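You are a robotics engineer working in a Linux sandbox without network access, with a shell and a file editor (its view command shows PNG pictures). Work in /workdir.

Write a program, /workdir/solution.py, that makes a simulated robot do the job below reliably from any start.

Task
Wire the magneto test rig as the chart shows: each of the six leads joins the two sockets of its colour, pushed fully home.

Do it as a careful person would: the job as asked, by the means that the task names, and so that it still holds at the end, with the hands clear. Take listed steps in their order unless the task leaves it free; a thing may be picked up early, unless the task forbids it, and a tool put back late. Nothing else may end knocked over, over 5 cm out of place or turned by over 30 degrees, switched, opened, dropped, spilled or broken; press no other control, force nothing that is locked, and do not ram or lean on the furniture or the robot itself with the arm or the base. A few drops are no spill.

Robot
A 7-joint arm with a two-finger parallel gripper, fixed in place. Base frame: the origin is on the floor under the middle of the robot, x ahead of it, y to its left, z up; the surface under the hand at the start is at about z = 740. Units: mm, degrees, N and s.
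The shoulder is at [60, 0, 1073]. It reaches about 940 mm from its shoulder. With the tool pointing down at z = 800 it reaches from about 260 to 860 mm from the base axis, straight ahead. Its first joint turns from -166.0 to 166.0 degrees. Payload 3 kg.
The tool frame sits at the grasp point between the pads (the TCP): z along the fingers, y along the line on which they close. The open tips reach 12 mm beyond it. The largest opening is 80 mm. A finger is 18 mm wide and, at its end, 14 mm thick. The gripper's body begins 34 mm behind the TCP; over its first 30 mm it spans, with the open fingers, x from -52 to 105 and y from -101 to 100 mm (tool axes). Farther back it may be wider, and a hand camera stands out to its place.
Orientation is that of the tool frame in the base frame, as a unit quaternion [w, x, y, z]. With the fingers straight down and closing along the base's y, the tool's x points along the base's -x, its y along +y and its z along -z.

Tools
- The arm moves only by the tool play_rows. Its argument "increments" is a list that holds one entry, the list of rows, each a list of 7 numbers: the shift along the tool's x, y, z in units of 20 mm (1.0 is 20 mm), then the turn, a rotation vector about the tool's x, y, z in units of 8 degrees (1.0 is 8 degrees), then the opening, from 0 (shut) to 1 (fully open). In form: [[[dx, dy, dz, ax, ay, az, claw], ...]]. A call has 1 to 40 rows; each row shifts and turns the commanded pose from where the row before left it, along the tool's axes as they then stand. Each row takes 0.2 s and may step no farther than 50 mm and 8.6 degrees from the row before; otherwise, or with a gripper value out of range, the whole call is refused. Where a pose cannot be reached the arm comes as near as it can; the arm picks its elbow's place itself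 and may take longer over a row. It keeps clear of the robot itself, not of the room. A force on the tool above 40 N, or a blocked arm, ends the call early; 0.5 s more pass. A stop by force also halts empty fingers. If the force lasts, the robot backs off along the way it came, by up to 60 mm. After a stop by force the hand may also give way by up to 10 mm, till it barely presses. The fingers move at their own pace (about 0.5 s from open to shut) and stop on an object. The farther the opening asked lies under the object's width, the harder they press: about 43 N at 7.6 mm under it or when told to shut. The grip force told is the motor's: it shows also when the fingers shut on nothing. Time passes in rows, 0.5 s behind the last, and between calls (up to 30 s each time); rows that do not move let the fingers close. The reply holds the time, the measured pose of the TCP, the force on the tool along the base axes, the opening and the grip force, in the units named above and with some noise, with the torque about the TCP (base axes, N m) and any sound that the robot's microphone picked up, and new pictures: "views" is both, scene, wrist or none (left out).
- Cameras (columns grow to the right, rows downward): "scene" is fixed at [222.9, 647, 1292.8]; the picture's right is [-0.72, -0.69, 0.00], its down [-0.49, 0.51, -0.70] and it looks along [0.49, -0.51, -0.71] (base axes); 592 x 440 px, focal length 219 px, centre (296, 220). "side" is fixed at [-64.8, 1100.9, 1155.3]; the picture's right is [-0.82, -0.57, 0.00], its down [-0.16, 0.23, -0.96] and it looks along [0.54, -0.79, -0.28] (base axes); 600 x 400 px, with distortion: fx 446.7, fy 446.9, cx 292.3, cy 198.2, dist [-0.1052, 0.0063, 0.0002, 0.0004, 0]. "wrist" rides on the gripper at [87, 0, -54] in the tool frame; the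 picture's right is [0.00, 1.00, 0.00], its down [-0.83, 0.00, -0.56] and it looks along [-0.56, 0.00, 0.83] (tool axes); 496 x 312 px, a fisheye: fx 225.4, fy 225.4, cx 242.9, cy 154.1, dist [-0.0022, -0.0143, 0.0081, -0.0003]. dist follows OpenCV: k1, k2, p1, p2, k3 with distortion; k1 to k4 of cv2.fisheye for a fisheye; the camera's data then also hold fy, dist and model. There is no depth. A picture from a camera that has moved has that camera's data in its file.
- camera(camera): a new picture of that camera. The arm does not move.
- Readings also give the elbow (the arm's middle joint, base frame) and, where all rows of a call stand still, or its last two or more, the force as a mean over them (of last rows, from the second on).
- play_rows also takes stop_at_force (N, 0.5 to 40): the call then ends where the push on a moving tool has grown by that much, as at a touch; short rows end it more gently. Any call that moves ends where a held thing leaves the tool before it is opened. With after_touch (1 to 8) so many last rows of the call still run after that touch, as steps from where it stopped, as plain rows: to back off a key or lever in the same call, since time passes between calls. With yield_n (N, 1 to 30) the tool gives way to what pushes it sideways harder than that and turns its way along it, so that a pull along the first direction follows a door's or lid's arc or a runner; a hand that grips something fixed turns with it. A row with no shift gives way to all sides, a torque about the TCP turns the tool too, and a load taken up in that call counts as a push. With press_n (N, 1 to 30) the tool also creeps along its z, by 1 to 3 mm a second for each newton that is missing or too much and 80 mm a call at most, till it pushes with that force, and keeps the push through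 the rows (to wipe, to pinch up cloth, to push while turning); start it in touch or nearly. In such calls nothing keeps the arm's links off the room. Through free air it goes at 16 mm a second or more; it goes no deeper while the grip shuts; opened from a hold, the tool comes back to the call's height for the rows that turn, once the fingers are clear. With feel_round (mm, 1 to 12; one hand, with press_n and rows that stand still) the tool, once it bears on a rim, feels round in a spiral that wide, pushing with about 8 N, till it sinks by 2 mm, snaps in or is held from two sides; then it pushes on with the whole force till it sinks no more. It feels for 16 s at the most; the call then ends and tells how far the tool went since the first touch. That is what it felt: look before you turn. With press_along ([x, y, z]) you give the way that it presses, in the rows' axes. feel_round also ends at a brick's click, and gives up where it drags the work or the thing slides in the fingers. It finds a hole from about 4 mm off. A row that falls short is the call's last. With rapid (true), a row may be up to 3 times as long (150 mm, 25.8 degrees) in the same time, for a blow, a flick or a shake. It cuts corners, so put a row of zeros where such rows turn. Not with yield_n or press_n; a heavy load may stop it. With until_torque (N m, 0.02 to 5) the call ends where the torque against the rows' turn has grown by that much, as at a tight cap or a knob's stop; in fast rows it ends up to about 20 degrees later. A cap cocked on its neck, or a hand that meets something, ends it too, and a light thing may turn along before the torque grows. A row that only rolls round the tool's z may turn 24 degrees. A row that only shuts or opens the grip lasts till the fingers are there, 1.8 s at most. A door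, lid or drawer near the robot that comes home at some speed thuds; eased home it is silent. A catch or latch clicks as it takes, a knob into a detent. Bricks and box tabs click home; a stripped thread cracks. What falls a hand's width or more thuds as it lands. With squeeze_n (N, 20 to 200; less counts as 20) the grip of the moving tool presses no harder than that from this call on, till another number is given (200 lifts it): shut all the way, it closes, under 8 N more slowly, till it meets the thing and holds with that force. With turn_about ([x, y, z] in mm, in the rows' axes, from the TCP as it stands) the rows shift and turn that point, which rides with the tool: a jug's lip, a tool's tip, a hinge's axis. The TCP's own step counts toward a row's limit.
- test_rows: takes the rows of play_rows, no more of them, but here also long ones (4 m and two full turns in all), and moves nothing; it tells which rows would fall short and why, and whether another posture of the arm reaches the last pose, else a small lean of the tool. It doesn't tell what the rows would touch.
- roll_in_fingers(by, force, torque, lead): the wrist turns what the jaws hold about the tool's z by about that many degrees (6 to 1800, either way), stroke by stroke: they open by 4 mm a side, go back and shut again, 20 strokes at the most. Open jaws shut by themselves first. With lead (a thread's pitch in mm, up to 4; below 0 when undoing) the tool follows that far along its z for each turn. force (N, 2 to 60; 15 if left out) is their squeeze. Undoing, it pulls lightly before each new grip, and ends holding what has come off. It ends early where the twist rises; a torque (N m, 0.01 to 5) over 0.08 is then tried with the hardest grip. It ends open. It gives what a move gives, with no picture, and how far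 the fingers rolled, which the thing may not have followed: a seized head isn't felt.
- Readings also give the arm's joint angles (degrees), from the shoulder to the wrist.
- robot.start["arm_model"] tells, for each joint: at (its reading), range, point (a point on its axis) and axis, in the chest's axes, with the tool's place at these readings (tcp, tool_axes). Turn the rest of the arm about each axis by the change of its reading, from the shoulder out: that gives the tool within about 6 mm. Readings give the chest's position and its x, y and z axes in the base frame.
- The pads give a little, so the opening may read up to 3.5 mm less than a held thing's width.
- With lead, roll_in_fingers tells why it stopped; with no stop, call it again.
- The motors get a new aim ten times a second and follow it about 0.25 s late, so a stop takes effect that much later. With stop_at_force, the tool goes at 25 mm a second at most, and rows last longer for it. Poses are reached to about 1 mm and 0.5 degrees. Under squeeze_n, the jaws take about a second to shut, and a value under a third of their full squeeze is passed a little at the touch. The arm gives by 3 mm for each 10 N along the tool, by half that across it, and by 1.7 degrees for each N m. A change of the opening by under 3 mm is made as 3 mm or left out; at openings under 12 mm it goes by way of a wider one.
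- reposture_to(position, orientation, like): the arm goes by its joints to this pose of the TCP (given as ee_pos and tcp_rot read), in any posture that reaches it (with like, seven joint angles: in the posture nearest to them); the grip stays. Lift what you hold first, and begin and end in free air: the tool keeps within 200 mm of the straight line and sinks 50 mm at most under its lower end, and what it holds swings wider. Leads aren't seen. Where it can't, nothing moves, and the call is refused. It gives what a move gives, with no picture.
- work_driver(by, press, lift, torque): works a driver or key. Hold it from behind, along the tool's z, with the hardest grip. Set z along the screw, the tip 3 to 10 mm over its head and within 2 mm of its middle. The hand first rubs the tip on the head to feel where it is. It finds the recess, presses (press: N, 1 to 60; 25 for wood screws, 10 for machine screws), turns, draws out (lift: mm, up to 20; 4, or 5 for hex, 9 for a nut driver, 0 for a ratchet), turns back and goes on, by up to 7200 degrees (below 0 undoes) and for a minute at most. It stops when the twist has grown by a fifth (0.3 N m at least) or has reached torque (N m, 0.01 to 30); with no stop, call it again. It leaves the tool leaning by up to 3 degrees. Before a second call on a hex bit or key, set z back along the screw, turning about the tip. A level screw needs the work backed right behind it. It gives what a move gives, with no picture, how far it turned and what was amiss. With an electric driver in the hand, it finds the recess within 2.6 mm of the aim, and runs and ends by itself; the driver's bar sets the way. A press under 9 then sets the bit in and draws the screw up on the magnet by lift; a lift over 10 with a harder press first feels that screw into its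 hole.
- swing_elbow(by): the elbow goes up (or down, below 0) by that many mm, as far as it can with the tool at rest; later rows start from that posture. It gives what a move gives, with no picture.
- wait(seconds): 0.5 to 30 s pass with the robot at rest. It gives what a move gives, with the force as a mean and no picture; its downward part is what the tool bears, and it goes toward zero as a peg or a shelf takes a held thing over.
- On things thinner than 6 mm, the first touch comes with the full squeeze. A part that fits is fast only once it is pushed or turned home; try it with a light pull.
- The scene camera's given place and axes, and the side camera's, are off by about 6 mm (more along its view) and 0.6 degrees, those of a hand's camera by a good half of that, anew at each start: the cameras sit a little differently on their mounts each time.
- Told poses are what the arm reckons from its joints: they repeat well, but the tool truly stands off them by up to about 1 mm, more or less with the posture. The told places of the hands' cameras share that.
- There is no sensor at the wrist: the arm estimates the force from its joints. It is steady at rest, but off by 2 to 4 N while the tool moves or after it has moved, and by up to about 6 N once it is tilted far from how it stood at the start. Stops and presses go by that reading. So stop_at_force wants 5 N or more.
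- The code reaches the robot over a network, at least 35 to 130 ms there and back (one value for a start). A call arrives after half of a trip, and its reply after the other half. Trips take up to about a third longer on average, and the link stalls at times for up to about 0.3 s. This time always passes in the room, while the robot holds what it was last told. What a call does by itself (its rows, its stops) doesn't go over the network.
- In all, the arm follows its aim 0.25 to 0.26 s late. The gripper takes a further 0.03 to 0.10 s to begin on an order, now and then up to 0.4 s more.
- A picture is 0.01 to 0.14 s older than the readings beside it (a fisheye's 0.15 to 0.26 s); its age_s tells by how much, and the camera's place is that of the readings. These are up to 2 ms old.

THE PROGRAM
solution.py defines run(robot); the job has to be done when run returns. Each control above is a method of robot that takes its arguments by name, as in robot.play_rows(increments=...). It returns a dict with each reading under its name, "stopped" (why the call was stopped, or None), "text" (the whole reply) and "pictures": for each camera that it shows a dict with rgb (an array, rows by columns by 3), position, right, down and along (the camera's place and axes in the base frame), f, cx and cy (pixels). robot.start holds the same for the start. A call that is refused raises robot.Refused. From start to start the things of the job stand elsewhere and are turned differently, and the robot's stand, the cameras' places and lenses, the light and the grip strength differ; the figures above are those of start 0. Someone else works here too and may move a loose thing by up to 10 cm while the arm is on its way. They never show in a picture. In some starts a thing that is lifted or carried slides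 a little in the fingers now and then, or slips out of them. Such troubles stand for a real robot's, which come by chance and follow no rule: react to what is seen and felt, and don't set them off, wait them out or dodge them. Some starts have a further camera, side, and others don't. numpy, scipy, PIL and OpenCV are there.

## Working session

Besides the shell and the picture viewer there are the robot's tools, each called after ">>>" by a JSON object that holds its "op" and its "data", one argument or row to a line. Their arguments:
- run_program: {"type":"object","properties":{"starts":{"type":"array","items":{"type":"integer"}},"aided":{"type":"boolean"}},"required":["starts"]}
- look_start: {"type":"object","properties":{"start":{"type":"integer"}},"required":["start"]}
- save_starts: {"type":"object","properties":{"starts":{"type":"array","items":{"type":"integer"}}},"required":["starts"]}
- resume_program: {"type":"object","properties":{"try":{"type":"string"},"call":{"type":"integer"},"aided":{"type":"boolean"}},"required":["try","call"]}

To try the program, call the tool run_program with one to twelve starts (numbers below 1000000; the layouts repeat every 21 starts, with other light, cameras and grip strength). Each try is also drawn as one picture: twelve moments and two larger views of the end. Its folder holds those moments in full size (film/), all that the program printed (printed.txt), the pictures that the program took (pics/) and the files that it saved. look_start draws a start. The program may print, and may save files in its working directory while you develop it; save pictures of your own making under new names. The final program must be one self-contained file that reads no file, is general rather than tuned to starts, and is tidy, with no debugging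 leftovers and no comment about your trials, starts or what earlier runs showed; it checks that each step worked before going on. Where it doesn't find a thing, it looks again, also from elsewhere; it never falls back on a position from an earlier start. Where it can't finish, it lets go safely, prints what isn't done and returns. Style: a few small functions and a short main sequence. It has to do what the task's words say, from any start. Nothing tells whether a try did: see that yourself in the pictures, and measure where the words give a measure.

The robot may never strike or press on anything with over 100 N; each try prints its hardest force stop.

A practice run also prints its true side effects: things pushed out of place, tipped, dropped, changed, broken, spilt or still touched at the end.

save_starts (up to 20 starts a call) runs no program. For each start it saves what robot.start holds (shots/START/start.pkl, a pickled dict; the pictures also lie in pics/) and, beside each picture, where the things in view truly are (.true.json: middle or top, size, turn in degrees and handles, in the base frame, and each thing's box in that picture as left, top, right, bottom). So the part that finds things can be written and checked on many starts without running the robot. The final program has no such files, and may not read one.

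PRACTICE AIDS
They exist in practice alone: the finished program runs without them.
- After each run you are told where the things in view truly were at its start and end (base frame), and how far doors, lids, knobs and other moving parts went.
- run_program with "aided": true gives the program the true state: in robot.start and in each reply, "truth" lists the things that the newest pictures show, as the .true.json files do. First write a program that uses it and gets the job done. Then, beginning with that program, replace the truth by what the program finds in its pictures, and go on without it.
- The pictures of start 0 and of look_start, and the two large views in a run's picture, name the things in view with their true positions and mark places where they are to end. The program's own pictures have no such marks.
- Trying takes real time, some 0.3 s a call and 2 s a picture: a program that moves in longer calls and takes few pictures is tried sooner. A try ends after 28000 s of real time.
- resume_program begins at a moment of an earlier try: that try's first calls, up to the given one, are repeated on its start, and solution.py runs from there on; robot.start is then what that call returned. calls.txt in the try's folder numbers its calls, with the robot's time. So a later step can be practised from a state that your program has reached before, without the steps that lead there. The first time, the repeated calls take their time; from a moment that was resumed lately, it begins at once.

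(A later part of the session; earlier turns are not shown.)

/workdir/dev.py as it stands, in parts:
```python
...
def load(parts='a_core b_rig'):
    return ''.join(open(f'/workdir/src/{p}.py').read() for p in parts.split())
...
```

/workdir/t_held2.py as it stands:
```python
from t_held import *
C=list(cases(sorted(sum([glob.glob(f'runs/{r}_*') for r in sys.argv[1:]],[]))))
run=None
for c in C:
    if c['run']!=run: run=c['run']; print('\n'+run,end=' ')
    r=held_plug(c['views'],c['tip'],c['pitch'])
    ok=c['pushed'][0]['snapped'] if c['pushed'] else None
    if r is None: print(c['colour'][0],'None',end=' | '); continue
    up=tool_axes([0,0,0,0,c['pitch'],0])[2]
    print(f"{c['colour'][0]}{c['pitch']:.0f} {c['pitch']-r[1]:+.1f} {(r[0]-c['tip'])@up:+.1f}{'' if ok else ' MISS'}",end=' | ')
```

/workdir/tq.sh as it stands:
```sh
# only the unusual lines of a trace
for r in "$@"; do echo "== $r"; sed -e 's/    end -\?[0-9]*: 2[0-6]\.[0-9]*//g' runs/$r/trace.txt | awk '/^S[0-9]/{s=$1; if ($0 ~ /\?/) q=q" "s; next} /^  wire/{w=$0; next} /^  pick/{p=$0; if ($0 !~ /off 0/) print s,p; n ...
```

```bash
cd /workdir; sh tq.sh 031_start57 031_start62 031_start56 031_start51 031_start55 031_start59 | grep -v 'check_all\|low score'; grep -A6 'wire blue 26' runs/031_start57/trace.txt | cut -c1-150;  tail -3 runs/031_start57/trace.txt
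```

```text
== 031_start57
cal [525.4 270.6 740.6] [-0.31  6.34 -1.74  0.03 -0.27  0.16] 15 views
S1   wire green -148 roll 0.0   pick green [-178 -302 15 -96 10 0] clr 1.5 off 0 cost 8
S1   !! go the hand fell short of its goal [-177 -305 31 -96 10 0] at [-177 -303 82 -96 10 -0] q [-42 -5 35 173 -32 14 120]
S3   wire green -148 roll 0.0   pick green [-175 -301 16 -109 20 0] clr 1.5 off 0 cost 13
S3   rake [-74 -311 15 0 12 0] [-160 -311 14 0 5 0]
S5   wire blue 200 roll 0.0 slant 62   pick blue [-151 402 15 100 10 0] clr 1.5 off 0 cost 0
S5   shift to [-198 208 14 -3 10 0]
S5   pick blue [-224 50 14 64 10 0] clr 0.3 off 42 cost 7
S6   wire blue 26 roll 0.0   pick blue [-245 224 15 148 10 0] clr 1.5 off 0 cost 0
S6     end 26: 27.25
S7   wire white -345 roll -0.0 slant -62   pick white [-173 -357 14 -88 0 0] clr 1.5 off 0 cost 6
S7      [-18 -346 51 -0 2 0]  | stop gap 11.3 F [4 -1 -0]
S7      [-12 -346 51 -0 -1 -0] snap | None gap 11.3 F [-29 -2 7]
S8   wire white -252 roll 0.0   pick white [-157 -103 18 96 10 0] clr 4.5 off 0 cost 69
S8     end -252: 27.0
S11   wire orange 345 roll 0.0 slant 58   pick orange [-108 401 15 84 10 0] clr 1.5 off 0 cost 2
S11      [-30 345 54 -0 8 -1]  | stop gap 11.3 F [-1 -2 2]
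S11   feel [-28.3  -0.   13.8]
S11      [-22 344 55 -0 7 -1]  | stopped in row 3: it sank and bears agai gap 11.3 F [-2 1 2]
S11      [-11 344 54 0 3 -0] snap | None gap 11.3 F [-31 -10 5]
S14   wire yellow -26 roll 0.0   pick yellow [-192 25 15 104 10 0] clr 1.5 off 0 cost 0
== 031_start62
cal [624.9 269.8 741.3] [ 3.12 -1.41 -2.32  0.29  0.05 -0.19] 9 views
S0   wire green -78 roll 0.0 slant 58   pick green [-66 -425 17 -92 10 5] clr 1.5 off 0 cost 0
S0   tilt 3.3 rise 2.7
S0      [-33 -78 57 0 6 -0]  | stop gap 10.8 F [-1 -0 2]
S0   feel [-32.    0.   14.9]
S0      [-21 -78 57 0 7 0]  | stopped in row 3: it sank and bears agai gap 10.8 F [2 1 0]
S4   wire orange 345 roll 0.0 slant 66   pick orange [-123 344 16 88 20 0] clr 1.5 off 0 cost 2
S4      [-32 346 54 -1 20 -1]  | stop gap 11.0 F [2 -2 1]
S4   feel [-26.7  -0.1  19.1]
S4      [-22 345 55 -0 18 -1]  | stopped in row 3: it sank and bears agai gap 11.0 F [-0 1 -1]
S4      [-22 345 55 -0 15 -1]  | LIMIT at 41 N gap 11.0 F [-3 -1 -0]
S4      [-23 345 53 -0 23 -1]  | LIMIT at 46 N gap 11.0 F [-2 -1 1]
S4      [-21 345 55 -0 10 -1]  | LIMIT at 40 N gap 11.0 F [-4 -2 -4]
S4   !! push_home the orange plug did not go in
S7   wire white -345 roll -0.0 slant -66   pick white [-108 -45 17 105 10 -5] clr 1.5 off 0 cost 6
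S7      [-31 -345 55 -0 9 -0]  | stop gap 10.8 F [-3 2 4]
S7   feel [-29.4  -0.   14.5]
S7      [-21 -345 56 0 8 -0]  | stopped in row 3: it sank and bears agai gap 10.8 F [0 1 -1]
S7      [-15 -345 55 0 3 0] snap | LIMIT at 41 N gap 11.0 F [-3 1 5]
S9   wire yellow -200 roll 0.0 slant -62   pick yellow [-128 -453 15 -72 10 0] clr 1.5 off 0 cost 0
S9      [-32 -200 55 0 8 -0]  | stop gap 11.0 F [-4 -0 7]
S9   feel [-30.1   0.   13.4]
S9      [-21 -200 55 0 8 -0]  | stopped in row 3: it sank and bears agai gap 11.0 F [1 2 -0]
S9      [-16 -200 55 0 2 -0] snap | LIMIT at 40 N gap 11.0 F [-5 -0 1]
S11   wire orange 345 roll 6.0 slant 58   pick orange [-145 348 16 36 20 0] clr 1.5 off 0 cost 2
S11   tilt -4.8 rise -0.1
S11      [-26 344 53 -0 25 6]  | stop gap 11.3 F [-2 -1 2]
S11      [-26 344 53 -0 19 6]  | LIMIT at 44 N gap 11.3 F [-4 -2 3]
S11      [-26 344 50 -0 29 6]  | LIMIT at 51 N gap 11.3 F [-1 -3 4]
S11      [-24 344 53 -0 15 5]  | LIMIT at 44 N gap 11.3 F [-4 -4 4]
S11   !! push_home the orange plug did not go in
S12   shift to [-180 330 15 79 10 0]
S13   wire orange 345 roll 0.0 slant 62   pick orange [-182 328 16 72 20 0] clr 1.5 off 0 cost 2
S13   tilt -7.0 rise 0.4
S13      [-34 346 50 -0 26 -1]  | stop gap 11.3 F [-0 2 1]
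S13   feel [-28.   -0.   20.9]
S13      [-29 345 55 -0 27 -0]  | stopped in row 3: it sank and bears agai gap 11.0 F [1 1 0]
S13      [-29 345 55 -0 21 -0]  | LIMIT at 44 N gap 11.3 F [-2 -1 3]
S13      [-20 345 50 -1 31 -1] snap | LIMIT at 46 N gap 11.3 F [-2 -1 2]
S14   wire orange 252 roll 0.0   pick orange [-195 129 15 256 10 0] clr 1.5 off 0 cost 9
== 031_start56
cal [569.3 385.1 740.8] [ 1.28  2.87 -9.57  0.16 -0.05  0.06] 9 views
S0   rake [-73 325 15 0 12 0] [-160 325 14 0 5 0]
S1   wire orange 344 roll 0.0 slant 58   pick orange [-44 444 14 88 0 0] clr 1.5 off 0 cost 2
S1      [-25 346 50 -0 1 -0]  | stop gap 11.2 F [-4 -0 0]
S1   feel [-25.2  -0.    6.8]
S1      [-24 346 51 -0 -0 -0]  | stopped in row 3: it sank and bears agai gap 11.2 F [-2 -2 1]
S1      [-26 345 50 0 1 -0]  | stopped in row 3: it sank and bears agai gap 11.2 F [-1 -2 0]
S1      [-21 346 52 0 -4 -1]  | stopped in row 3: it sank and bears agai gap 11.2 F [-2 -2 3]
S1      [-20 346 52 -0 -1 -0]  | LIMIT at 44 N gap 11.2 F [-0 -3 4]
S1      [-20 346 52 -0 6 -1]  | LIMIT at 44 N gap 11.2 F [-3 -5 5]
S1      [-15 346 53 -0 -1 -1] snap | LIMIT at 41 N gap 11.2 F [-2 -6 3]
S2   wire orange 252 roll 0.0   pick orange [-221 139 15 -112 10 0] clr 1.5 off 0 cost 9
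S2      [-30 253 55 -0 8 0]  | stop gap 11.2 F [-3 -2 3]
S2   feel [-28.4  -0.   12.9]
S3   wire green -78 roll -0.0 slant 62   pick green [-155 -84 15 104 10 0] clr 1.5 off 0 cost 0
S3   tilt 4.6 rise 3.0
S3      [-31 -77 56 0 5 0]  | stop gap 11.2 F [-3 -2 4]
S3   feel [-30.5   0.   13.1]
S3      [-24 -78 56 1 6 1]  | stopped in row 3: it sank and bears agai gap 11.2 F [-1 -1 1]
S3      [-22 -78 57 0 -1 0]  | LIMIT at 41 N gap 11.2 F [-4 -4 4]
S3      [-23 -78 53 0 9 0]  | LIMIT at 46 N gap 11.2 F [-4 -6 5]
S3      [-15 -77 54 -0 -1 0] snap | LIMIT at 43 N gap 11.2 F [-3 -3 0]
S5   wire white -345 roll -0.0 slant -62   pick white [-142 -414 15 -88 10 0] clr 1.5 off 0 cost 0
S5   tilt 6.2 rise 2.6
S11   wire yellow -26 roll -0.0 slant 62   pick yellow [-220 60 15 84 10 0] clr 1.5 off 0 cost 0
S11   tilt 2.3 rise 2.5
S12   wire yellow -200 roll -0.0   pick yellow [-198 -240 15 -104 10 0] clr 1.5 off 0 cost 0
== 031_start51
cal [574.9 270.7 741. ] [ 0.25 -0.27  6.72  0.12 -0.02 -0.54] 9 views
S0   wire blue 26 roll 0.0 slant -62   pick blue [-179 384 15 96 10 0] clr 1.5 off 0 cost 0
S0   tilt 5.4 rise 2.9
S2   wire orange 345 roll 0.0 slant 62   pick orange [-75 429 17 96 10 -5] clr 1.5 off 0 cost 20
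S2      [-29 345 56 0 9 0]  | stop gap 11.0 F [2 1 1]
S2   feel [-27.4   0.   15.4]
S6   wire yellow -26 roll 0.0 slant 62   pick yellow [-192 -472 15 -104 10 0] clr 1.5 off 0 cost 0
S6   tilt 6.7 rise 3.2
S8   wire white -345 roll -0.0 slant -58   pick white [-100 -405 15 -79 10 0] clr 1.5 off 0 cost 6
S8   tilt 2.5 rise 2.6
S9   wire white -252 roll 0.0   pick white [-204 -123 15 112 10 0] clr 1.5 off 0 cost 0
S9   tilt 5.8 rise 3.1
S9      [-30 -253 54 0 4 0]  | stop gap 11.0 F [-2 3 4]
S9   feel [-29.1   0.   11.2]
S9      [-20 -252 54 -0 4 -0]  | stopped in row 3: it sank and bears agai gap 11.0 F [-1 2 -2]
S10   wire red 78 roll 0.0 slant -62   pick red [-266 331 15 96 10 0] clr 1.5 off 0 cost 0
S10   tilt 6.7 rise 3.3
S11   wire red 148 roll 0.0   pick red [-206 293 15 108 10 0] clr 1.5 off 0 cost 0
S11   push_again [-0 26 45] 24.5
S11      [-16 26 54 0 9 -0]  | LIMIT at 44 N gap 11.0 F [-3 -0 4]
== 031_start55
cal [574.4 271.1 739.9] [ 0.29  0.65  7.47 -0.27 -0.16  0.22] 9 views
S4   wire white -345 roll -0.0 slant -74   pick white [-140 -61 15 92 10 0] clr 1.5 off 0 cost 0
S4   tilt 4.6 rise 2.7
S5   wire white -252 roll 0.0   pick white [-150 -107 15 88 10 0] clr 1.5 off 0 cost 0
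S5      [-29 -252 54 -0 9 -0]  | stop gap 11.2 F [-1 -0 2]
S5   feel [-27.4  -0.   13.3]
S5      [-20 -252 54 -0 8 -0]  | stopped in row 3: it sank and bears agai gap 11.2 F [-3 1 -2]
S7   wire green -78 roll 0.0   pick green [-190 75 15 104 10 0] clr 1.5 off 0 cost 0
S7      [-18 -78 53 -0 12 0]  | stop gap 11.2 F [2 1 -2]
S7   push_again [-0 -78 45] 28
S7      [-18 -78 54 0 9 -0] snap | LIMIT at 42 N gap 11.2 F [-5 2 2]
S8   wire yellow -200 roll 0.0 slant -62   pick yellow [-212 -68 15 88 10 0] clr 1.5 off 0 cost 0
S8      [-28 -200 55 -0 6 -0]  | stop gap 11.2 F [-2 0 0]
S8   feel [-27.4  -0.   12.4]
S8      [-21 -200 55 -0 6 0]  | stopped in row 3: it sank and bears agai gap 11.2 F [-4 0 -1]
S10   wire red 78 roll 0.0 slant -62   pick red [-287 371 15 96 10 0] clr 1.5 off 0 cost 0
S10   tilt 4.6 rise 2.6
S11   wire red 148 roll 0.0   pick red [-223 282 15 116 10 0] clr 1.5 off 0 cost 0
== 031_start59
cal [675.  220.7 741. ] [ 0.47  2.59  5.05 -0.29 -0.05  0.17] 9 views
S1   wire green -148 roll 0.0   pick green [-191 -301 15 -104 10 0] clr 1.5 off 0 cost 0
S1      [-21 -148 53 -0 11 -0]  | stop gap 11.0 F [-1 2 2]
S1      [-17 -149 54 0 6 0] snap | LIMIT at 43 N gap 11.0 F [-6 0 2]
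S5   wire orange 252 roll 0.0   pick orange [-193 123 15 256 10 0] clr 1.5 off 0 cost 14
S5      [-31 252 53 -1 10 -0]  | stop gap 11.0 F [-2 -2 1]
S5   feel [-28.6  -0.   14. ]
S11   wire red 148 roll 0.0   pick red [-229 279 15 116 10 0] clr 1.5 off 0 cost 0
  wire blue 26 roll 0.0
  pick blue [-245 224 15 148 10 0] clr 1.5 off 0 cost 0
     [-15 25 52 0 12 -0] snap | stop gap 11.3 F [6 -1 1]
    end 26: 27.25
S7 t=506 n=11 r(-166,131,-80)(-204,451,92) o(-93,86,-80)(-108,406,84) y(-273,-302,-92)(-265,17,88) w(-60,-63,56)(-173,-360,-88)
  wire white -345 roll -0.0 slant -62
  pick white [-173 -357 14 -88 0 0] clr 1.5 off 0 cost 6
    end -26: 26.25    end -345: 25.75    end -252: 26.0    end -200: 25.0    end -148: 26.25    end -78: 24.25    end -26: 25.75    end 26: 26.75
    end 78: 25.75    end 148: 26.0    end 200: 25.75    end 252: 25.75    end 345: 25.0
check_all True 1073
```

```bash
cd /workdir && sh tq.sh 031_start42 031_start45 031_start46 031_start60 031_start61 031_start64 | grep -v 'check_all\|low score'; python3 t_held2.py 031
```

```text
== 031_start42
cal [576.  319.6 740.8] [ 2.25 -0.86 -3.12  0.11 -0.15 -0.19] 9 views
S0   shift to [-150 300 14 104 0 0]
S1   rake [-37 151 16 0 20 0] [-160 151 14 0 5 0]
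S6   wire green -148 roll 0.0 slant -66   pick green [-197 38 15 88 10 0] clr 1.5 off 0 cost 0
S6      [-32 -147 55 -0 10 -0]  | stop gap 11.0 F [-2 -1 1]
S6   feel [-31.   -0.   13.5]
S7   shift to [-94 -78 14 -51 10 0]
S7   pick green [-138 -31 14 -65 10 0] clr 0.3 off 138 cost 24
S8   wire green -78 roll 0.0   pick green [-152 63 15 108 10 0] clr 1.5 off 0 cost 0
S8   tilt 26.2 rise 10.0
S8   !! sight_plug the green plug has slipped in the fingers
S9   wire green -78 roll 0.0   pick green [-189 43 15 84 10 0] clr 1.5 off 0 cost 0
S9   !! pick the green lead was not gripped well
S10   wire green -78 roll 0.0   pick green [-189 43 15 97 10 0] clr 1.5 off 0 cost 6
S10   !! pick the green lead was not gripped well
S10   !! take_stock a red socket could not be looked at
S11   shift to [-180 60 13 124 0 0]
S11   !! pick the green lead was not gripped well
S12   wire green -78 roll 0.0   pick green [-192 45 14 79 0 0] clr 1.5 off 0 cost 9
S12   !! pick the green lead was not gripped well
S13   shift to [-210 0 15 139 10 0]
S13   !! pick the green lead was not gripped well
S14   rake [-149 -43 15 0 12 0] [-230 -43 14 0 5 0]
S15   wire green -78 roll 0.0   pick green [-248 -6 18 92 10 0] clr 4.5 off 0 cost 25
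S15   !! pick the green lead was not gripped well
S16   shift to [-175 -54 12 146 0 0]
S16   pick green [-239 -44 12 119 0 0] clr 0.3 off 42 cost 10
S17   wire green -78 roll 0.0   pick green [-219 2 13 80 0 0] clr 1.5 off 0 cost 2
S17   tilt 2.4 rise 2.8
S17      [-20 -77 50 0 1 -0]  | stop gap 11.0 F [-1 2 4]
S20   wire white -345 roll -0.0 slant -62   pick white [-250 50 15 252 10 0] clr 1.5 off 0 cost 4
S20   !! pick the white lead was not gripped well
S23   wire white -345 roll -0.0 slant -62   pick white [-252 55 16 239 20 0] clr 1.5 off 0 cost 9
S23      [-33 -345 55 -0 19 0]  | stop gap 11.0 F [-1 -2 2]
S23   feel [-28.8  -0.   19.7]
S24   wire white -252 roll 0.0   pick white [-188 -136 15 100 10 0] clr 1.5 off 0 cost 0
S24      [-33 -251 53 0 8 -1]  | stop gap 11.0 F [-5 -0 4]
S24   feel [-31.4  -0.   13.5]
== 031_start45
cal [575.9 269.8 740.7] [-0.22  0.94  4.23 -0.16 -0.23 -0.16] 9 views
S0   rake [-58 27 15 0 12 0] [-160 27 14 0 5 0]
S4   wire blue 200 roll 0.0   pick blue [-182 244 15 92 10 0] clr 1.5 off 0 cost 0
S4   tilt 4.6 rise 2.6
S6   wire orange 252 roll 0.0   pick orange [-194 127 15 256 10 0] clr 1.5 off 0 cost 8
S6   tilt 6.2 rise 4.1
S7   wire green -148 roll 0.0 slant -62   pick green [-168 -365 15 -80 10 0] clr 1.5 off 0 cost 0
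S7      [-32 -148 53 0 11 0]  | stop gap 11.0 F [-1 0 -0]
S7   feel [-29.9   0.   13.7]
S8   wire green -78 roll 0.0   pick green [-196 70 15 104 10 0] clr 1.5 off 0 cost 0
S8   tilt 3.8 rise 2.6
S12   wire red 148 roll 0.0   pick red [-206 293 15 108 10 0] clr 1.5 off 0 cost 0
S12     end 345: 27.5
== 031_start46
cal [623.8 270.2 740.4] [ 1.91  2.56  2.14 -0.13  0.07  0.21] 9 views
S0   rake [-39 -64 16 0 20 0] [-160 -64 14 0 5 0]
S1   rake [-61 127 15 0 12 0] [-160 127 14 0 5 0]
S3   wire white -252 roll 0.0   pick white [-185 -119 15 104 10 0] clr 1.5 off 0 cost 0
S3   tilt 4.7 rise 2.6
S4   wire yellow -26 roll 0.0 slant 58   pick yellow [-102 -149 17 84 10 -5] clr 1.5 off 0 cost 0
S4   tilt 4.2 rise 2.7
S10   wire orange 344 roll 0.0 slant 66   pick orange [-165 79 16 264 20 0] clr 1.5 off 0 cost 19
S10   tilt 5.0 rise 2.7
S12   wire red 78 roll 0.0 slant -62   pick red [-202 440 16 80 20 0] clr 1.5 off 0 cost 4
S12   tilt 4.3 rise 2.1
S13   wire red 148 roll 0.0   pick red [-209 291 15 112 10 0] clr 1.5 off 0 cost 0
== 031_start60
cal [524.6 369.  740.8] [ 0.61 -0.26  3.83 -0.09  0.08  0.41] 9 views
S0   rake [-38 101 16 0 20 0] [-160 101 14 0 5 0]
S3   wire green -78 roll 0.0 slant 62   pick green [-150 8 15 99 10 0] clr 1.5 off 0 cost 6
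S3   !! pick the green lead was not gripped well
S13   wire green -78 roll 0.0   pick green [-180 70 15 96 10 0] clr 1.5 off 0 cost 0
== 031_start61
cal [674.8 219.6 740.8] [ 0.32 -1.78  4.37  0.03 -0.08  0.24] 9 views
S0   rake [-32 155 16 0 28 0] [-160 155 14 0 5 0]
S2   wire white -252 roll -0.0   pick white [-173 -124 15 92 10 0] clr 1.5 off 0 cost 0
S2      [-32 -252 54 0 9 -0]  | stop gap 11.2 F [-2 -1 3]
S2   feel [-29.9   0.   13.2]
S3   rake [-72 -21 15 0 12 0] [-160 -21 14 0 5 0]
S3      [-72 -21 21 0 12 0]  | stop gap 0.0 F [2 -2 0]
S3   !! rake something lies behind the cord
S8   wire orange 252 roll 0.0   pick orange [-216 135 15 248 10 0] clr 1.5 off 0 cost 8
S8   rake [-71 -8 16 0 28 0] [-160 -8 14 0 5 0]
S8     end -78: None
S8     end -148: None
S10   wire blue 200 roll 0.0   pick blue [-197 253 15 112 10 0] clr 1.5 off 0 cost 0
S10     end -78: None
S10     end -148: None
S11   wire green -78 roll 0.0 slant 62   pick green [-172 43 15 88 10 0] clr 1.5 off 0 cost 0
S11      [-32 -78 53 0 9 -0]  | stop gap 11.2 F [-1 -3 2]
S11   feel [-30.3   0.   12.7]
S14   wire red 148 roll 0.0   pick red [-229 278 15 120 10 0] clr 1.5 off 0 cost 0
== 031_start64
cal [525.3 320.8 740.9] [ 2.36  0.87  2.44 -0.4   0.17  0.19] 9 views
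S4   wire white -345 roll -0.0 slant -66   pick white [-147 -14 15 92 10 0] clr 1.5 off 0 cost 0
S4      [-31 -346 54 0 11 -0]  | stop gap 11.2 F [-0 0 1]
S4   feel [-28.5   0.   14.2]
S5   wire white -252 roll 0.0   pick white [-173 -120 15 92 10 0] clr 1.5 off 0 cost 0
S5      [-32 -253 55 -0 10 -0]  | stop gap 11.2 F [-2 0 4]
S5   feel [-29.7  -0.   14.4]
S10   wire blue 200 roll 0.0   pick blue [-195 244 15 104 10 0] clr 1.5 off 0 cost 0
S10   rake [-40 371 16 0 28 0] [-160 371 14 0 5 0]
S12   wire orange 252 roll 0.0   pick orange [-196 122 15 256 10 0] clr 1.5 off 0 cost 4

031_start42 b10 +0.3 +0.6 | b0 -1.5 +0.7 | o20 +0.5 +1.1 | o10 -0.6 +0.9 | g10 +0.4 +2.1 MISS | g10 +26.2 +10.0 MISS | g0 +2.4 +2.8 MISS | y10 +1.3 +1.8 | y10 +1.6 +2.0 | r10 -0.3 +1.2 | r10 -0.7 +1.3 | w20 +0.7 +2.3 MISS | w10 +0.8 +1.9 MISS | 
031_start45 w10 +0.1 +1.4 | w10 -0.6 +0.9 | b28 +1.2 +1.7 | b10 +4.6 +2.6 | o20 +2.3 +2.0 | o10 +6.2 +4.1 | g10 -1.0 +1.1 MISS | g10 +3.8 +2.6 | y10 +2.5 +2.2 | y10 -0.9 +0.3 | r20 +3.6 +2.2 | r10 +0.7 +0.9 | 
031_start46 w0 +2.0 +0.9 | w10 +4.7 +2.6 | y10 +4.2 +2.7 | y0 -1.7 +0.0 | b20 +1.3 +1.3 | b10 +1.9 +1.1 | g10 +3.1 +1.8 | g10 -1.5 +0.8 | o20 +5.0 +2.7 | o10 +0.2 +0.6 | r20 +4.3 +2.1 | r10 +2.4 +0.7 | 
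031_start51 b10 +5.4 +2.9 | b10 +0.7 +0.9 | o10 +1.0 +1.1 MISS | o0 -0.7 +0.7 | g10 +1.1 +1.2 | g10 +0.6 +1.3 | y10 +6.7 +3.2 | y10 +2.7 +1.1 | w10 +2.5 +2.6 | w10 +5.8 +3.1 MISS | r10 +6.7 +3.3 | r10 +1.5 +0.9 | 
031_start55 b10 +0.3 +0.6 | b10 -0.1 +0.4 | o10 -0.2 +0.8 | o10 -0.5 +0.5 | w10 +4.6 +2.7 | w10 +1.1 +0.8 MISS | g10 -0.6 +1.4 | g10 -2.7 -0.1 MISS | y10 +3.8 +2.2 MISS | y10 +3.0 +1.8 | r10 +4.6 +2.6 | r10 +1.4 +1.4 | 
031_start56 o0 +0.5 +0.9 MISS | o10 +1.3 +1.4 MISS | g10 +4.6 +3.0 MISS | g10 -0.4 +0.7 | w10 +6.2 +2.6 | w10 +0.0 +1.0 | b10 -0.3 +0.7 | b10 -0.5 +0.1 | r10 +1.9 +2.2 | r10 -0.3 +0.7 | y10 +2.3 +2.5 | y10 -0.7 +0.5 | 
031_start57 g10 -3.5 -0.6 | g20 -0.5 +1.9 | b10 +0.0 +0.0 | b10 -2.3 -0.2 | w0 -2.5 +0.6 MISS | w10 +3.3 +1.3 | r10 -1.9 -0.3 | r10 -0.0 +0.0 | o10 +1.6 +0.8 MISS | o10 -0.9 +0.8 | y0 +1.5 +0.6 | y10 +2.0 +0.6 | 
031_start59 g10 +1.1 +0.8 | g10 -1.3 +0.4 MISS | b20 -2.0 -0.3 | b10 -0.5 +0.1 | o20 +1.3 +0.9 | o10 -0.9 +0.3 MISS | w10 -0.7 +1.3 | w10 +1.1 +0.6 | y10 +1.9 +0.7 | y10 +0.4 +0.3 | r10 -0.1 +0.4 | r10 +1.0 +1.1 | 
031_start60 w10 +1.8 +1.7 | w10 -0.5 +0.9 | b10 -0.1 +0.4 | b0 -1.4 +0.7 | y10 +3.0 +1.8 | y10 +1.9 +1.1 | o10 +1.4 +1.4 | o10 +1.9 +1.0 | r10 +1.9 +1.1 | r10 +1.0 +1.2 | g10 -1.3 +0.8 | g10 +1.3 +2.2 | 
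031_start61 w10 +0.6 +1.3 | w10 +0.6 +1.7 MISS | y10 -0.1 +1.6 | y10 -0.1 +1.6 | o10 -0.2 +1.2 | o10 +1.0 +1.6 | b10 -0.0 +0.4 | b10 +0.6 +1.7 | g10 +0.6 +1.7 MISS | g10 +0.3 +1.5 | r10 +0.6 +1.7 | r10 +0.6 +1.7 | 
031_start62 g10 +3.3 +2.7 MISS | g10 -2.3 +0.7 | b20 -0.3 +0.8 | b10 +1.4 +1.4 | o20 +0.2 +0.8 MISS | r10 +1.0 +1.5 | r10 +0.2 +1.4 | w10 +0.8 +1.9 MISS | w10 +1.4 +1.4 | y10 +1.3 +1.8 MISS | y10 +0.2 +1.0 | o20 -4.8 -0.1 MISS | o20 -7.0 +0.4 MISS | o10 +0.9 +1.5 | 
031_start64 r10 -0.6 +0.9 | r10 +0.6 +0.9 | y10 +0.2 +1.0 | y20 +0.5 +1.1 | w10 -1.0 +0.6 MISS | w10 +0.2 +1.0 MISS | g10 -1.3 +0.4 | g10 +0.2 +1.0 | b10 -1.2 -0.4 | b10 -1.0 +0.7 | o20 +0.8 +1.3 | o10 -0.6 +0.9 | 
```

```bash
cd /workdir && ls shots | head -3; python3 -c "
import json,glob
f=sorted(glob.glob('shots/*/*wrist*.true.json')+glob.glob('shots/*/pics/*wrist*.true.json'))[0]; print(json.dumps(json.load(open(f)))[:600])"; grep -n 'S6\|S7' runs/031_start57/trace.txt | cut -c1-40; awk '$2>452 && $2<492' runs/031_start57/calls.txt | tr '\n' ';'
```

```text
0
1
10
{"time_s": 0.0, "things": [{"name": "orange lead", "centre": [533.0, 577.0, 742.0], "corners": [[525.0, 435.0, 746.0], [540.0, 719.0, 746.0], [540.0, 719.0, 746.0], [525.0, 435.0, 746.0]], "top_z": 746.0, "box": [419, 92, 473, 113]}, {"name": "orange plug", "centre": [541.0, 742.0, 746.0], "size": [12.0, 12.0, 50.0], "yaw": 20.0, "tilt": 90, "foot_top_z": [740.0, 752.0], "box": [472, 110, 480, 116]}, {"name": "orange plug", "centre": [524.0, 412.0, 746.0], "size": [12.0, 12.0, 50.0], "yaw": 32.0, "tilt": 90, "foot_top_z": [740.0, 752.0], "box": [404, 88, 420, 98]}, {"name": "blue lead", "centr
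23:S6 t=441 n=9 r(-166,131,-80)(-204,451
28:S7 t=506 n=11 r(-166,131,-80)(-204,45
317 454.6 s play_rows;318 456.8 s play_rows;319 458.2 s play_rows;320 469.8 s play_rows;321 470.6 s play_rows;322 473.9 s play_rows;323 475.1 s play_rows;324 475.2 s camera;325 477.9 s play_rows;326 478.0 s camera;327 478.1 s test_rows;328 479.5 s play_rows;329 483.5 s play_rows;330 485.4 s play_rows;331 486.7 s play_rows;332 486.8 s test_rows;333 488.2 s play_rows;334 488.3 s camera;335 490.1 s play_rows;336 490.2 s test_rows;
```

```bash
cd /workdir && cat mk.sh && wc -l src/*.py && cat src/a_core.py src/b_rig.py
```

```text
cd /workdir; cat src/a_core.py src/b_rig.py src/c_see.py src/d_act.py src/e_plan.py "$@" > solution.py; python3 -m py_compile solution.py
  192 src/a_core.py
  159 src/b_rig.py
  183 src/c_see.py
  292 src/d_act.py
  369 src/e_plan.py
    8 src/z_exp.py
   74 src/z_log.py
    7 src/z_res.py
 1284 total
"""Wires the magneto test rig: each lead goes into the two sockets of its colour.

Once the rig is found, all places are in its frame: the origin lies on the table under the middle
of the row of sockets, x points into the boxes, y to the left and z up. A pose of the hand is
(x, y, z, yaw, pitch, roll): yaw is where the side without the camera faces, pitch leans the
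fingers that way and roll leans them to the left of it. Units are mm, degrees and N.
"""
import functools
import itertools
from collections import Counter
from dataclasses import dataclass

import cv2
import numpy as np
from scipy import ndimage
from scipy.optimize import least_squares
from scipy.spatial.transform import Rotation

HUES = {'red': 2, 'orange': 23, 'yellow': 47, 'green': 136, 'blue': 221}
COLOURS = [*HUES, 'white']

TABLE_Z, SHOULDER_X = 740, 60
SOCKET_Z, SOCKET_RADIUS = 45, 12
PIN, BODY, PLUG_Z = 16, 26, 5.5
SOCKET_VIEWS = [(-110, 300, 130, 25, 15, 20), (-100, 250, 90, 0, 22, 0), (-110, 150, 150, 30, -12, 0),
                (-110, 60, 110, -20, 15, 25), (-100, -40, 100, 25, 10, -25), (-110, -150, 150, -30, -12, 0),
                (-100, -270, 90, 0, 22, 0), (-110, -300, 130, -25, 15, -20)]


class Trouble(Exception):
    """A step did not work as it should."""


# ---------------------------------------------------------------- geometry and the arm

def heading(yaw):
    return np.array([np.cos(np.radians(yaw)), np.sin(np.radians(yaw))])


def bearing(vector):
    return np.degrees(np.arctan2(vector[1], vector[0]))


def wrapped(angle):
    return (angle + 180) % 360 - 180


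def tool_axes(pose):
    yaw, pitch, roll = pose[3:]
    return Rotation.from_euler('ZXY', [yaw, roll, -pitch], degrees=True).as_matrix() * [-1, 1, -1]


def rows_through(start, poses, opening, step, turn):
    """Rows of play_rows that lead from the pose start through the poses."""
    rows, here = [], np.array(start, float)
    for goal in np.array(poses, float):
        gap = goal - here
        count = int(max(np.linalg.norm(gap[:3]) / step, np.abs(gap[3:]).sum() / turn)) + 1
        for pose in np.linspace(here, goal, count + 1)[1:]:
            axes = tool_axes(here)
            twist = Rotation.from_matrix(axes.T @ tool_axes(pose)).as_rotvec(degrees=True)
            rows.append([*((pose - here)[:3] @ axes / 20).tolist(), *(twist / 8).tolist(), opening])
            here = pose
    return rows


class View:
    """A picture of the wrist camera, with the camera's place and axes."""

    def __init__(self, picture, place, axes):
        self.picture, self.place, self.axes = picture, place, axes
        self.rgb = picture['rgb'].astype(np.float32)
        self.focal = np.array([picture['f'], picture['fy']])
        self.centre = np.array([picture['cx'], picture['cy']])

    def remounted(self, mount):
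        """The same picture from a camera shifted by mount[:3] and turned by mount[3:]."""
        turn = Rotation.from_rotvec(mount[3:], degrees=True).as_matrix()
        return View(self.picture, self.place + mount[:3] @ self.axes, turn.T @ self.axes)

    def in_hand(self, pose):
        """The same picture in the axes of a tool at the pose."""
        return View(self.picture, (self.place - pose[:3]) @ tool_axes(pose), self.axes @ tool_axes(pose))

    def pixels(self, points):
        local = (points - self.place) @ self.axes.T
        off_axis = np.hypot(local[..., :1], local[..., 1:2]) + 1e-9
        angle = np.arctan2(off_axis, local[..., 2:])
        bent = angle * np.polyval([*self.picture['dist'][::-1], 1], angle ** 2)
        return local[..., :2] * bent / off_axis * self.focal + self.centre

    def ray(self, pixel):
        flat = cv2.fisheye.undistortPoints(((pixel - self.centre) / self.focal).reshape(1, 1, 2),
                                           np.eye(3), np.array(self.picture['dist'], float))
        ray = np.append(flat, 1) @ self.axes
        return ray / np.linalg.norm(ray)

    def colours(self, points):
        """What the picture shows at a grid of points."""
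        pixels = self.pixels(points).astype(np.float32)
        return cv2.remap(self.rgb, pixels[..., 0], pixels[..., 1], cv2.INTER_CUBIC).clip(1, 255)


class Arm:
    """The robot, worked in a level frame of choice."""

    def __init__(self, robot):
        self.robot, self.reading = robot, robot.start
        self.origin, self.axes = np.array([0., 0, TABLE_Z]), np.eye(3)
        self.mount = np.zeros(6)
        self.opening, self.yaw, self.snapped = 1.0, 0.0, False

    def shift_frame(self, origin, yaw):
        self.origin = self.origin + self.axes @ origin
        self.axes = self.axes @ Rotation.from_euler('z', yaw, degrees=True).as_matrix()
        self.yaw -= yaw

    def local(self, point):
        return (np.array(point, float) - self.origin) @ self.axes

    @property
    def pose(self):
        """The measured pose. Its yaw counts whole turns of the wrist."""
        axes = Rotation.from_quat(np.roll(self.reading['tcp_rot'], -1)).as_matrix()
        yaw, roll, pitch = Rotation.from_matrix(self.axes.T @ axes * [-1, 1, -1]).as_euler('ZXY', degrees=True)
        return np.array([*self.local(self.reading['ee_pos']), self.yaw + wrapped(yaw - self.yaw), -pitch, roll])

    @property
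    def gap(self):
        return self.reading['finger_gap']

    def play(self, rows, **options):
        """Plays rows, and tells whether they ran to their end."""
        for first in range(0, len(rows), 20):
            self.reading = self.robot.play_rows(increments=[rows[first:first + 20]], **options)
            self.yaw = self.pose[3]
            self.snapped |= 'snap' in str(self.reading.get('heard'))
            if self.reading['stopped']:
                return False
        return True

    def rest(self, count=2):
        return [[0, 0, 0, 0, 0, 0, self.opening]] * count

    def move(self, *poses, step=35, **options):
        """Goes through the poses, and tells whether nothing stopped the hand."""
        return self.play(rows_through(self.pose, poses, self.opening, step, 8) + self.rest(), **options)

    def go(self, *poses, within=3, **options):
        """Goes through the poses, and trims what is left of the error at the last."""
        for way in (poses, poses[-1:], poses[-1:]):
            if not self.move(*way, **options):
                raise Trouble('the hand was stopped on its way')
            error = np.abs(self.pose - poses[-1]).max()
            if not within < error < 12:
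                break
        if error > 6:
            raise Trouble('the hand fell short of its goal')

    def ease(self, *poses, within=3):
        """Goes slowly through the poses, and no farther than the hand meets with a pull or a push."""
        self.go(*poses, within=within, step=15, stop_at_force=15)

    def unwind(self, pose):
        """Goes to a pose by the joints, into the posture that has the elbow up."""
        position, axes = self.origin + self.axes @ pose[:3], self.axes @ tool_axes(pose)
        azimuth = bearing(position - (SHOULDER_X, 0, 0))
        like = [azimuth, 0, 0, 120, 0, 50, azimuth - pose[3] - bearing(self.axes[:, 0])]
        try:
            self.reading = self.robot.reposture_to(position=position.tolist(), like=np.array(like).tolist(),
                                                   orientation=np.roll(Rotation.from_matrix(axes).as_quat(), 1).tolist())
            self.yaw = pose[3]
        except self.robot.Refused:
            self.reading = self.robot.swing_elbow(by=200)

    @property
    def shoulder(self):
        return self.local([SHOULDER_X, 0, 0])[:2]

    def can_go(self, *poses):
        rows = rows_through(self.pose, poses, self.opening, 150, 40)
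        try:
            return 'every row is in reach' in self.robot.test_rows(increments=[rows])['text']
        except self.robot.Refused:
            return False

    def look(self):
        picture = self.robot.camera(camera='wrist')['pictures']['wrist']
        axes = np.array([picture['right'], picture['down'], picture['along']]) @ self.axes
        return View(picture, self.local(picture['position']), axes).remounted(self.mount)


# ---------------------------------------------------------------- the rig

@dataclass(eq=False)
class Socket:
    """A socket. Its seat is how far its plug was seen to stand out when it had just been pushed home."""
    colour: str
    place: np.ndarray
    filled: bool = False
    home: bool = False
    seat: float = BODY


def colour_name(rgb):
    hue, saturation, _ = cv2.cvtColor(np.float32([[rgb]]) / 255, cv2.COLOR_RGB2HSV)[0, 0]
    return 'white' if saturation < .33 else min(HUES, key=lambda name: abs(wrapped(hue - HUES[name])))


def round_spots(view):
    """Colour and place of the spots on a dark ground that have a socket's size if at its height."""
    value = cv2.GaussianBlur(view.rgb.max(-1), (0, 0), .7) + 5
    ground = cv2.morphologyEx(cv2.blur(value, (3, 3)), cv2.MORPH_OPEN, np.ones((21, 21)))
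    spots = []
    bright = (value > 1.7 * ground) & (2 * value > ground + ndimage.maximum_filter(value, 7))
    _, labels, stats, centres = cv2.connectedComponentsWithStats(bright.astype(np.uint8))
    for label in np.flatnonzero((stats[:, 4] > 15) & (stats[:, 4] > .45 * stats[:, 2:4].max(1) ** 2 * .8)):
        ray = view.ray(centres[label])
        distance = (SOCKET_Z - view.place[2]) / min(ray[2], -.01)
        if .5 < np.sqrt(stats[label, 4] / np.pi) * distance / view.focal[0] / SOCKET_RADIUS < 1.15:
            colour = colour_name(np.median(view.rgb[labels == label], 0))
            spots.append((colour, (view.place + distance * ray)[:2]))
    return spots


def socket_row(view):
    """The longest straight row of coloured spots: the spots, and the yaw that faces them."""
    spots = round_spots(view)
    places = np.array([place for _, place in spots])
    best, best_score = ([], 0), 0
    for a, b in itertools.combinations(places, 2):
        yaw = bearing(a - b) + 90
        if (a - view.place[:2]) @ heading(yaw) < 0:
            yaw += 180
        off = np.abs((places - a) @ heading(yaw))
        row = [spot for spot, far in zip(spots, off) if far < 8]
        score = len({name for name, _ in row}) + sum(name != 'white' for name, _ in row) - off[off < 8].mean() / 8
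        if score > best_score:
            best, best_score = (row, wrapped(yaw)), score
    return best


def face_rig(arm):
    """Looks round for the row of sockets and sets the arm's frame roughly on it."""
    for height, yaw in itertools.product((300, 230), (25, -20, 65, -60, 105)):
        pose = [*(350 * heading(yaw) + (SHOULDER_X, 0)), height, yaw, 5, 0]
        if not arm.can_go(pose):
            continue
        arm.go(pose)
        row, facing = socket_row(arm.look())
        if len(row) >= 8 and len({name for name, _ in row}) >= 5:
            middle = np.mean([place for name, place in row], 0)
            arm.shift_frame([*middle, 0], facing)
            return
    raise Trouble('the rig was not found')


def on_face(y, z):
    y, z = np.broadcast_arrays(y, z)
    return np.stack([np.zeros(y.shape), y, z], -1)


def rim_centre(view, y, z):
    """The centre of the bright disc near (y, z) on the rig's face, or None if it has no clean rim."""
    angles = np.linspace(0, 2 * np.pi, 48, endpoint=False)
    spokes = np.stack([np.cos(angles), np.sin(angles), np.ones(48)], 1)
    radii = np.arange(-4, 4, .2) + SOCKET_RADIUS
    for _ in range(2):
        value = view.colours(on_face(y + spokes[:, :1] * radii, z + spokes[:, 1:2] * radii)).max(-1)
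        inner, outer = value[:, :5].mean(1, keepdims=True), value[:, -5:].mean(1, keepdims=True)
        if (inner < 1.3 * outer).any():
            return None
        rim = radii[0] + .2 * ((value - outer) / (inner - outer)).clip(0, 1).sum(1)
        fit = np.linalg.lstsq(spokes, rim, rcond=None)[0]
        y, z = y + fit[0], z + fit[1]
    return on_face(y, z) if (rim - spokes @ fit).std() < .5 else None


def seen_sockets(view):
    """Colour and centre of the sockets that a view shows well."""
    y, z = np.meshgrid(np.arange(-260, 260.) + view.place[1], np.arange(-30, 31.) + SOCKET_Z)
    face = view.colours(on_face(y, z))
    radius = np.hypot(*np.mgrid[-17:18, -17:18])
    disc, ring = (radius > 4) & (radius < 11), (radius > 13) & (radius < 17)
    score = cv2.filter2D(np.log(face.max(-1)), -1, disc / disc.sum() - ring / ring.sum())
    found = []
    for row, column in np.argwhere((score == ndimage.maximum_filter(score, 35)) & (score > .4)):
        centre = rim_centre(view, y[row, column], z[row, column])
        if centre is not None and abs(centre[2] - SOCKET_Z) < 13:
            inside = np.abs(np.hypot(y - centre[1], z - centre[2]) - 7.5) < 2
            found.append((colour_name(np.median(face[inside], 0)), centre))
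    return found


def two_groups(sightings):
    """The sightings that belong to the two places along the row at which most of them gather."""
    groups = []
    for _ in range(2):
        y = np.array([centre[1] for centre, _ in sightings])
        apart = np.abs(y - y[:, None])
        if not len(y) or (apart < 20).sum(1).max() < 2:
            return None
        apart = apart[(apart < 20).sum(1).argmax()]
        groups.append([sighting for sighting, far in zip(sightings, apart) if far < 30])
        sightings = [sighting for sighting, far in zip(sightings, apart) if far > 45]
    return groups


def adjust(views):
    """Fits the error of the camera's mount and the sockets' places, two to a colour, to the views."""
    seen = [(name, centre, view) for view in views for name, centre in seen_sockets(view)]
    pairs = [two_groups([sighting[1:] for sighting in seen if sighting[0] == colour]) for colour in COLOURS]
    if None in pairs:
        return None
    groups = sum(pairs, [])

    def misfit(values):
        places = values[6:].reshape(-1, 3)
        moved = {view: view.remounted(values[:6]) for view in views}
        line = np.polyfit(places[:, 1], places[:, ::2], 1)
        return np.concatenate([moved[view].pixels(place) - view.pixels(centre)
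                               for place, group in zip(places, groups) for centre, view in group]
                              + [.3 * (places[:, ::2] - places[:, 1:2] * line[0] - line[1]).ravel(),
                                 values[:6] * [.03, .03, .03, .3, .3, .3]])

    first = np.concatenate([np.zeros(6)] + [group[0][0] for group in groups])
    fit = least_squares(misfit, first, loss='soft_l1', f_scale=.3)
    return (fit.x[:6], fit.x[6:].reshape(-1, 3)) if np.percentile(np.abs(fit.fun), 90) < 1 else None


def measure_sockets(arm):
    """Measures the sockets from many sides, and sets the arm's frame and the camera's mount by them."""
    views = []
    for shift in (0, 90, -90):
        for x, y, *rest in SOCKET_VIEWS:
            poses = ([x, (y + shift) * share, *rest] for share in (1, .8, .6, .4))
            pose = next((pose for pose in poses if arm.can_go(pose)), None)
            if pose:
                arm.go(pose)
                views.append(arm.look())
        result = adjust(views)
        if result:
            arm.mount, places = result
            middle = places.mean(0) - (0, 0, SOCKET_Z)
            yaw = bearing(places[places[:, 1].argmax()] - places[places[:, 1].argmin()]) - 90
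            arm.shift_frame(middle, yaw)
            places = Rotation.from_euler('z', -yaw, degrees=True).apply(places - middle)
            return [Socket(colour, place) for colour, place in zip(np.repeat(COLOURS, 2).tolist(), places)]
    raise Trouble('two sockets of each colour were not found')
```

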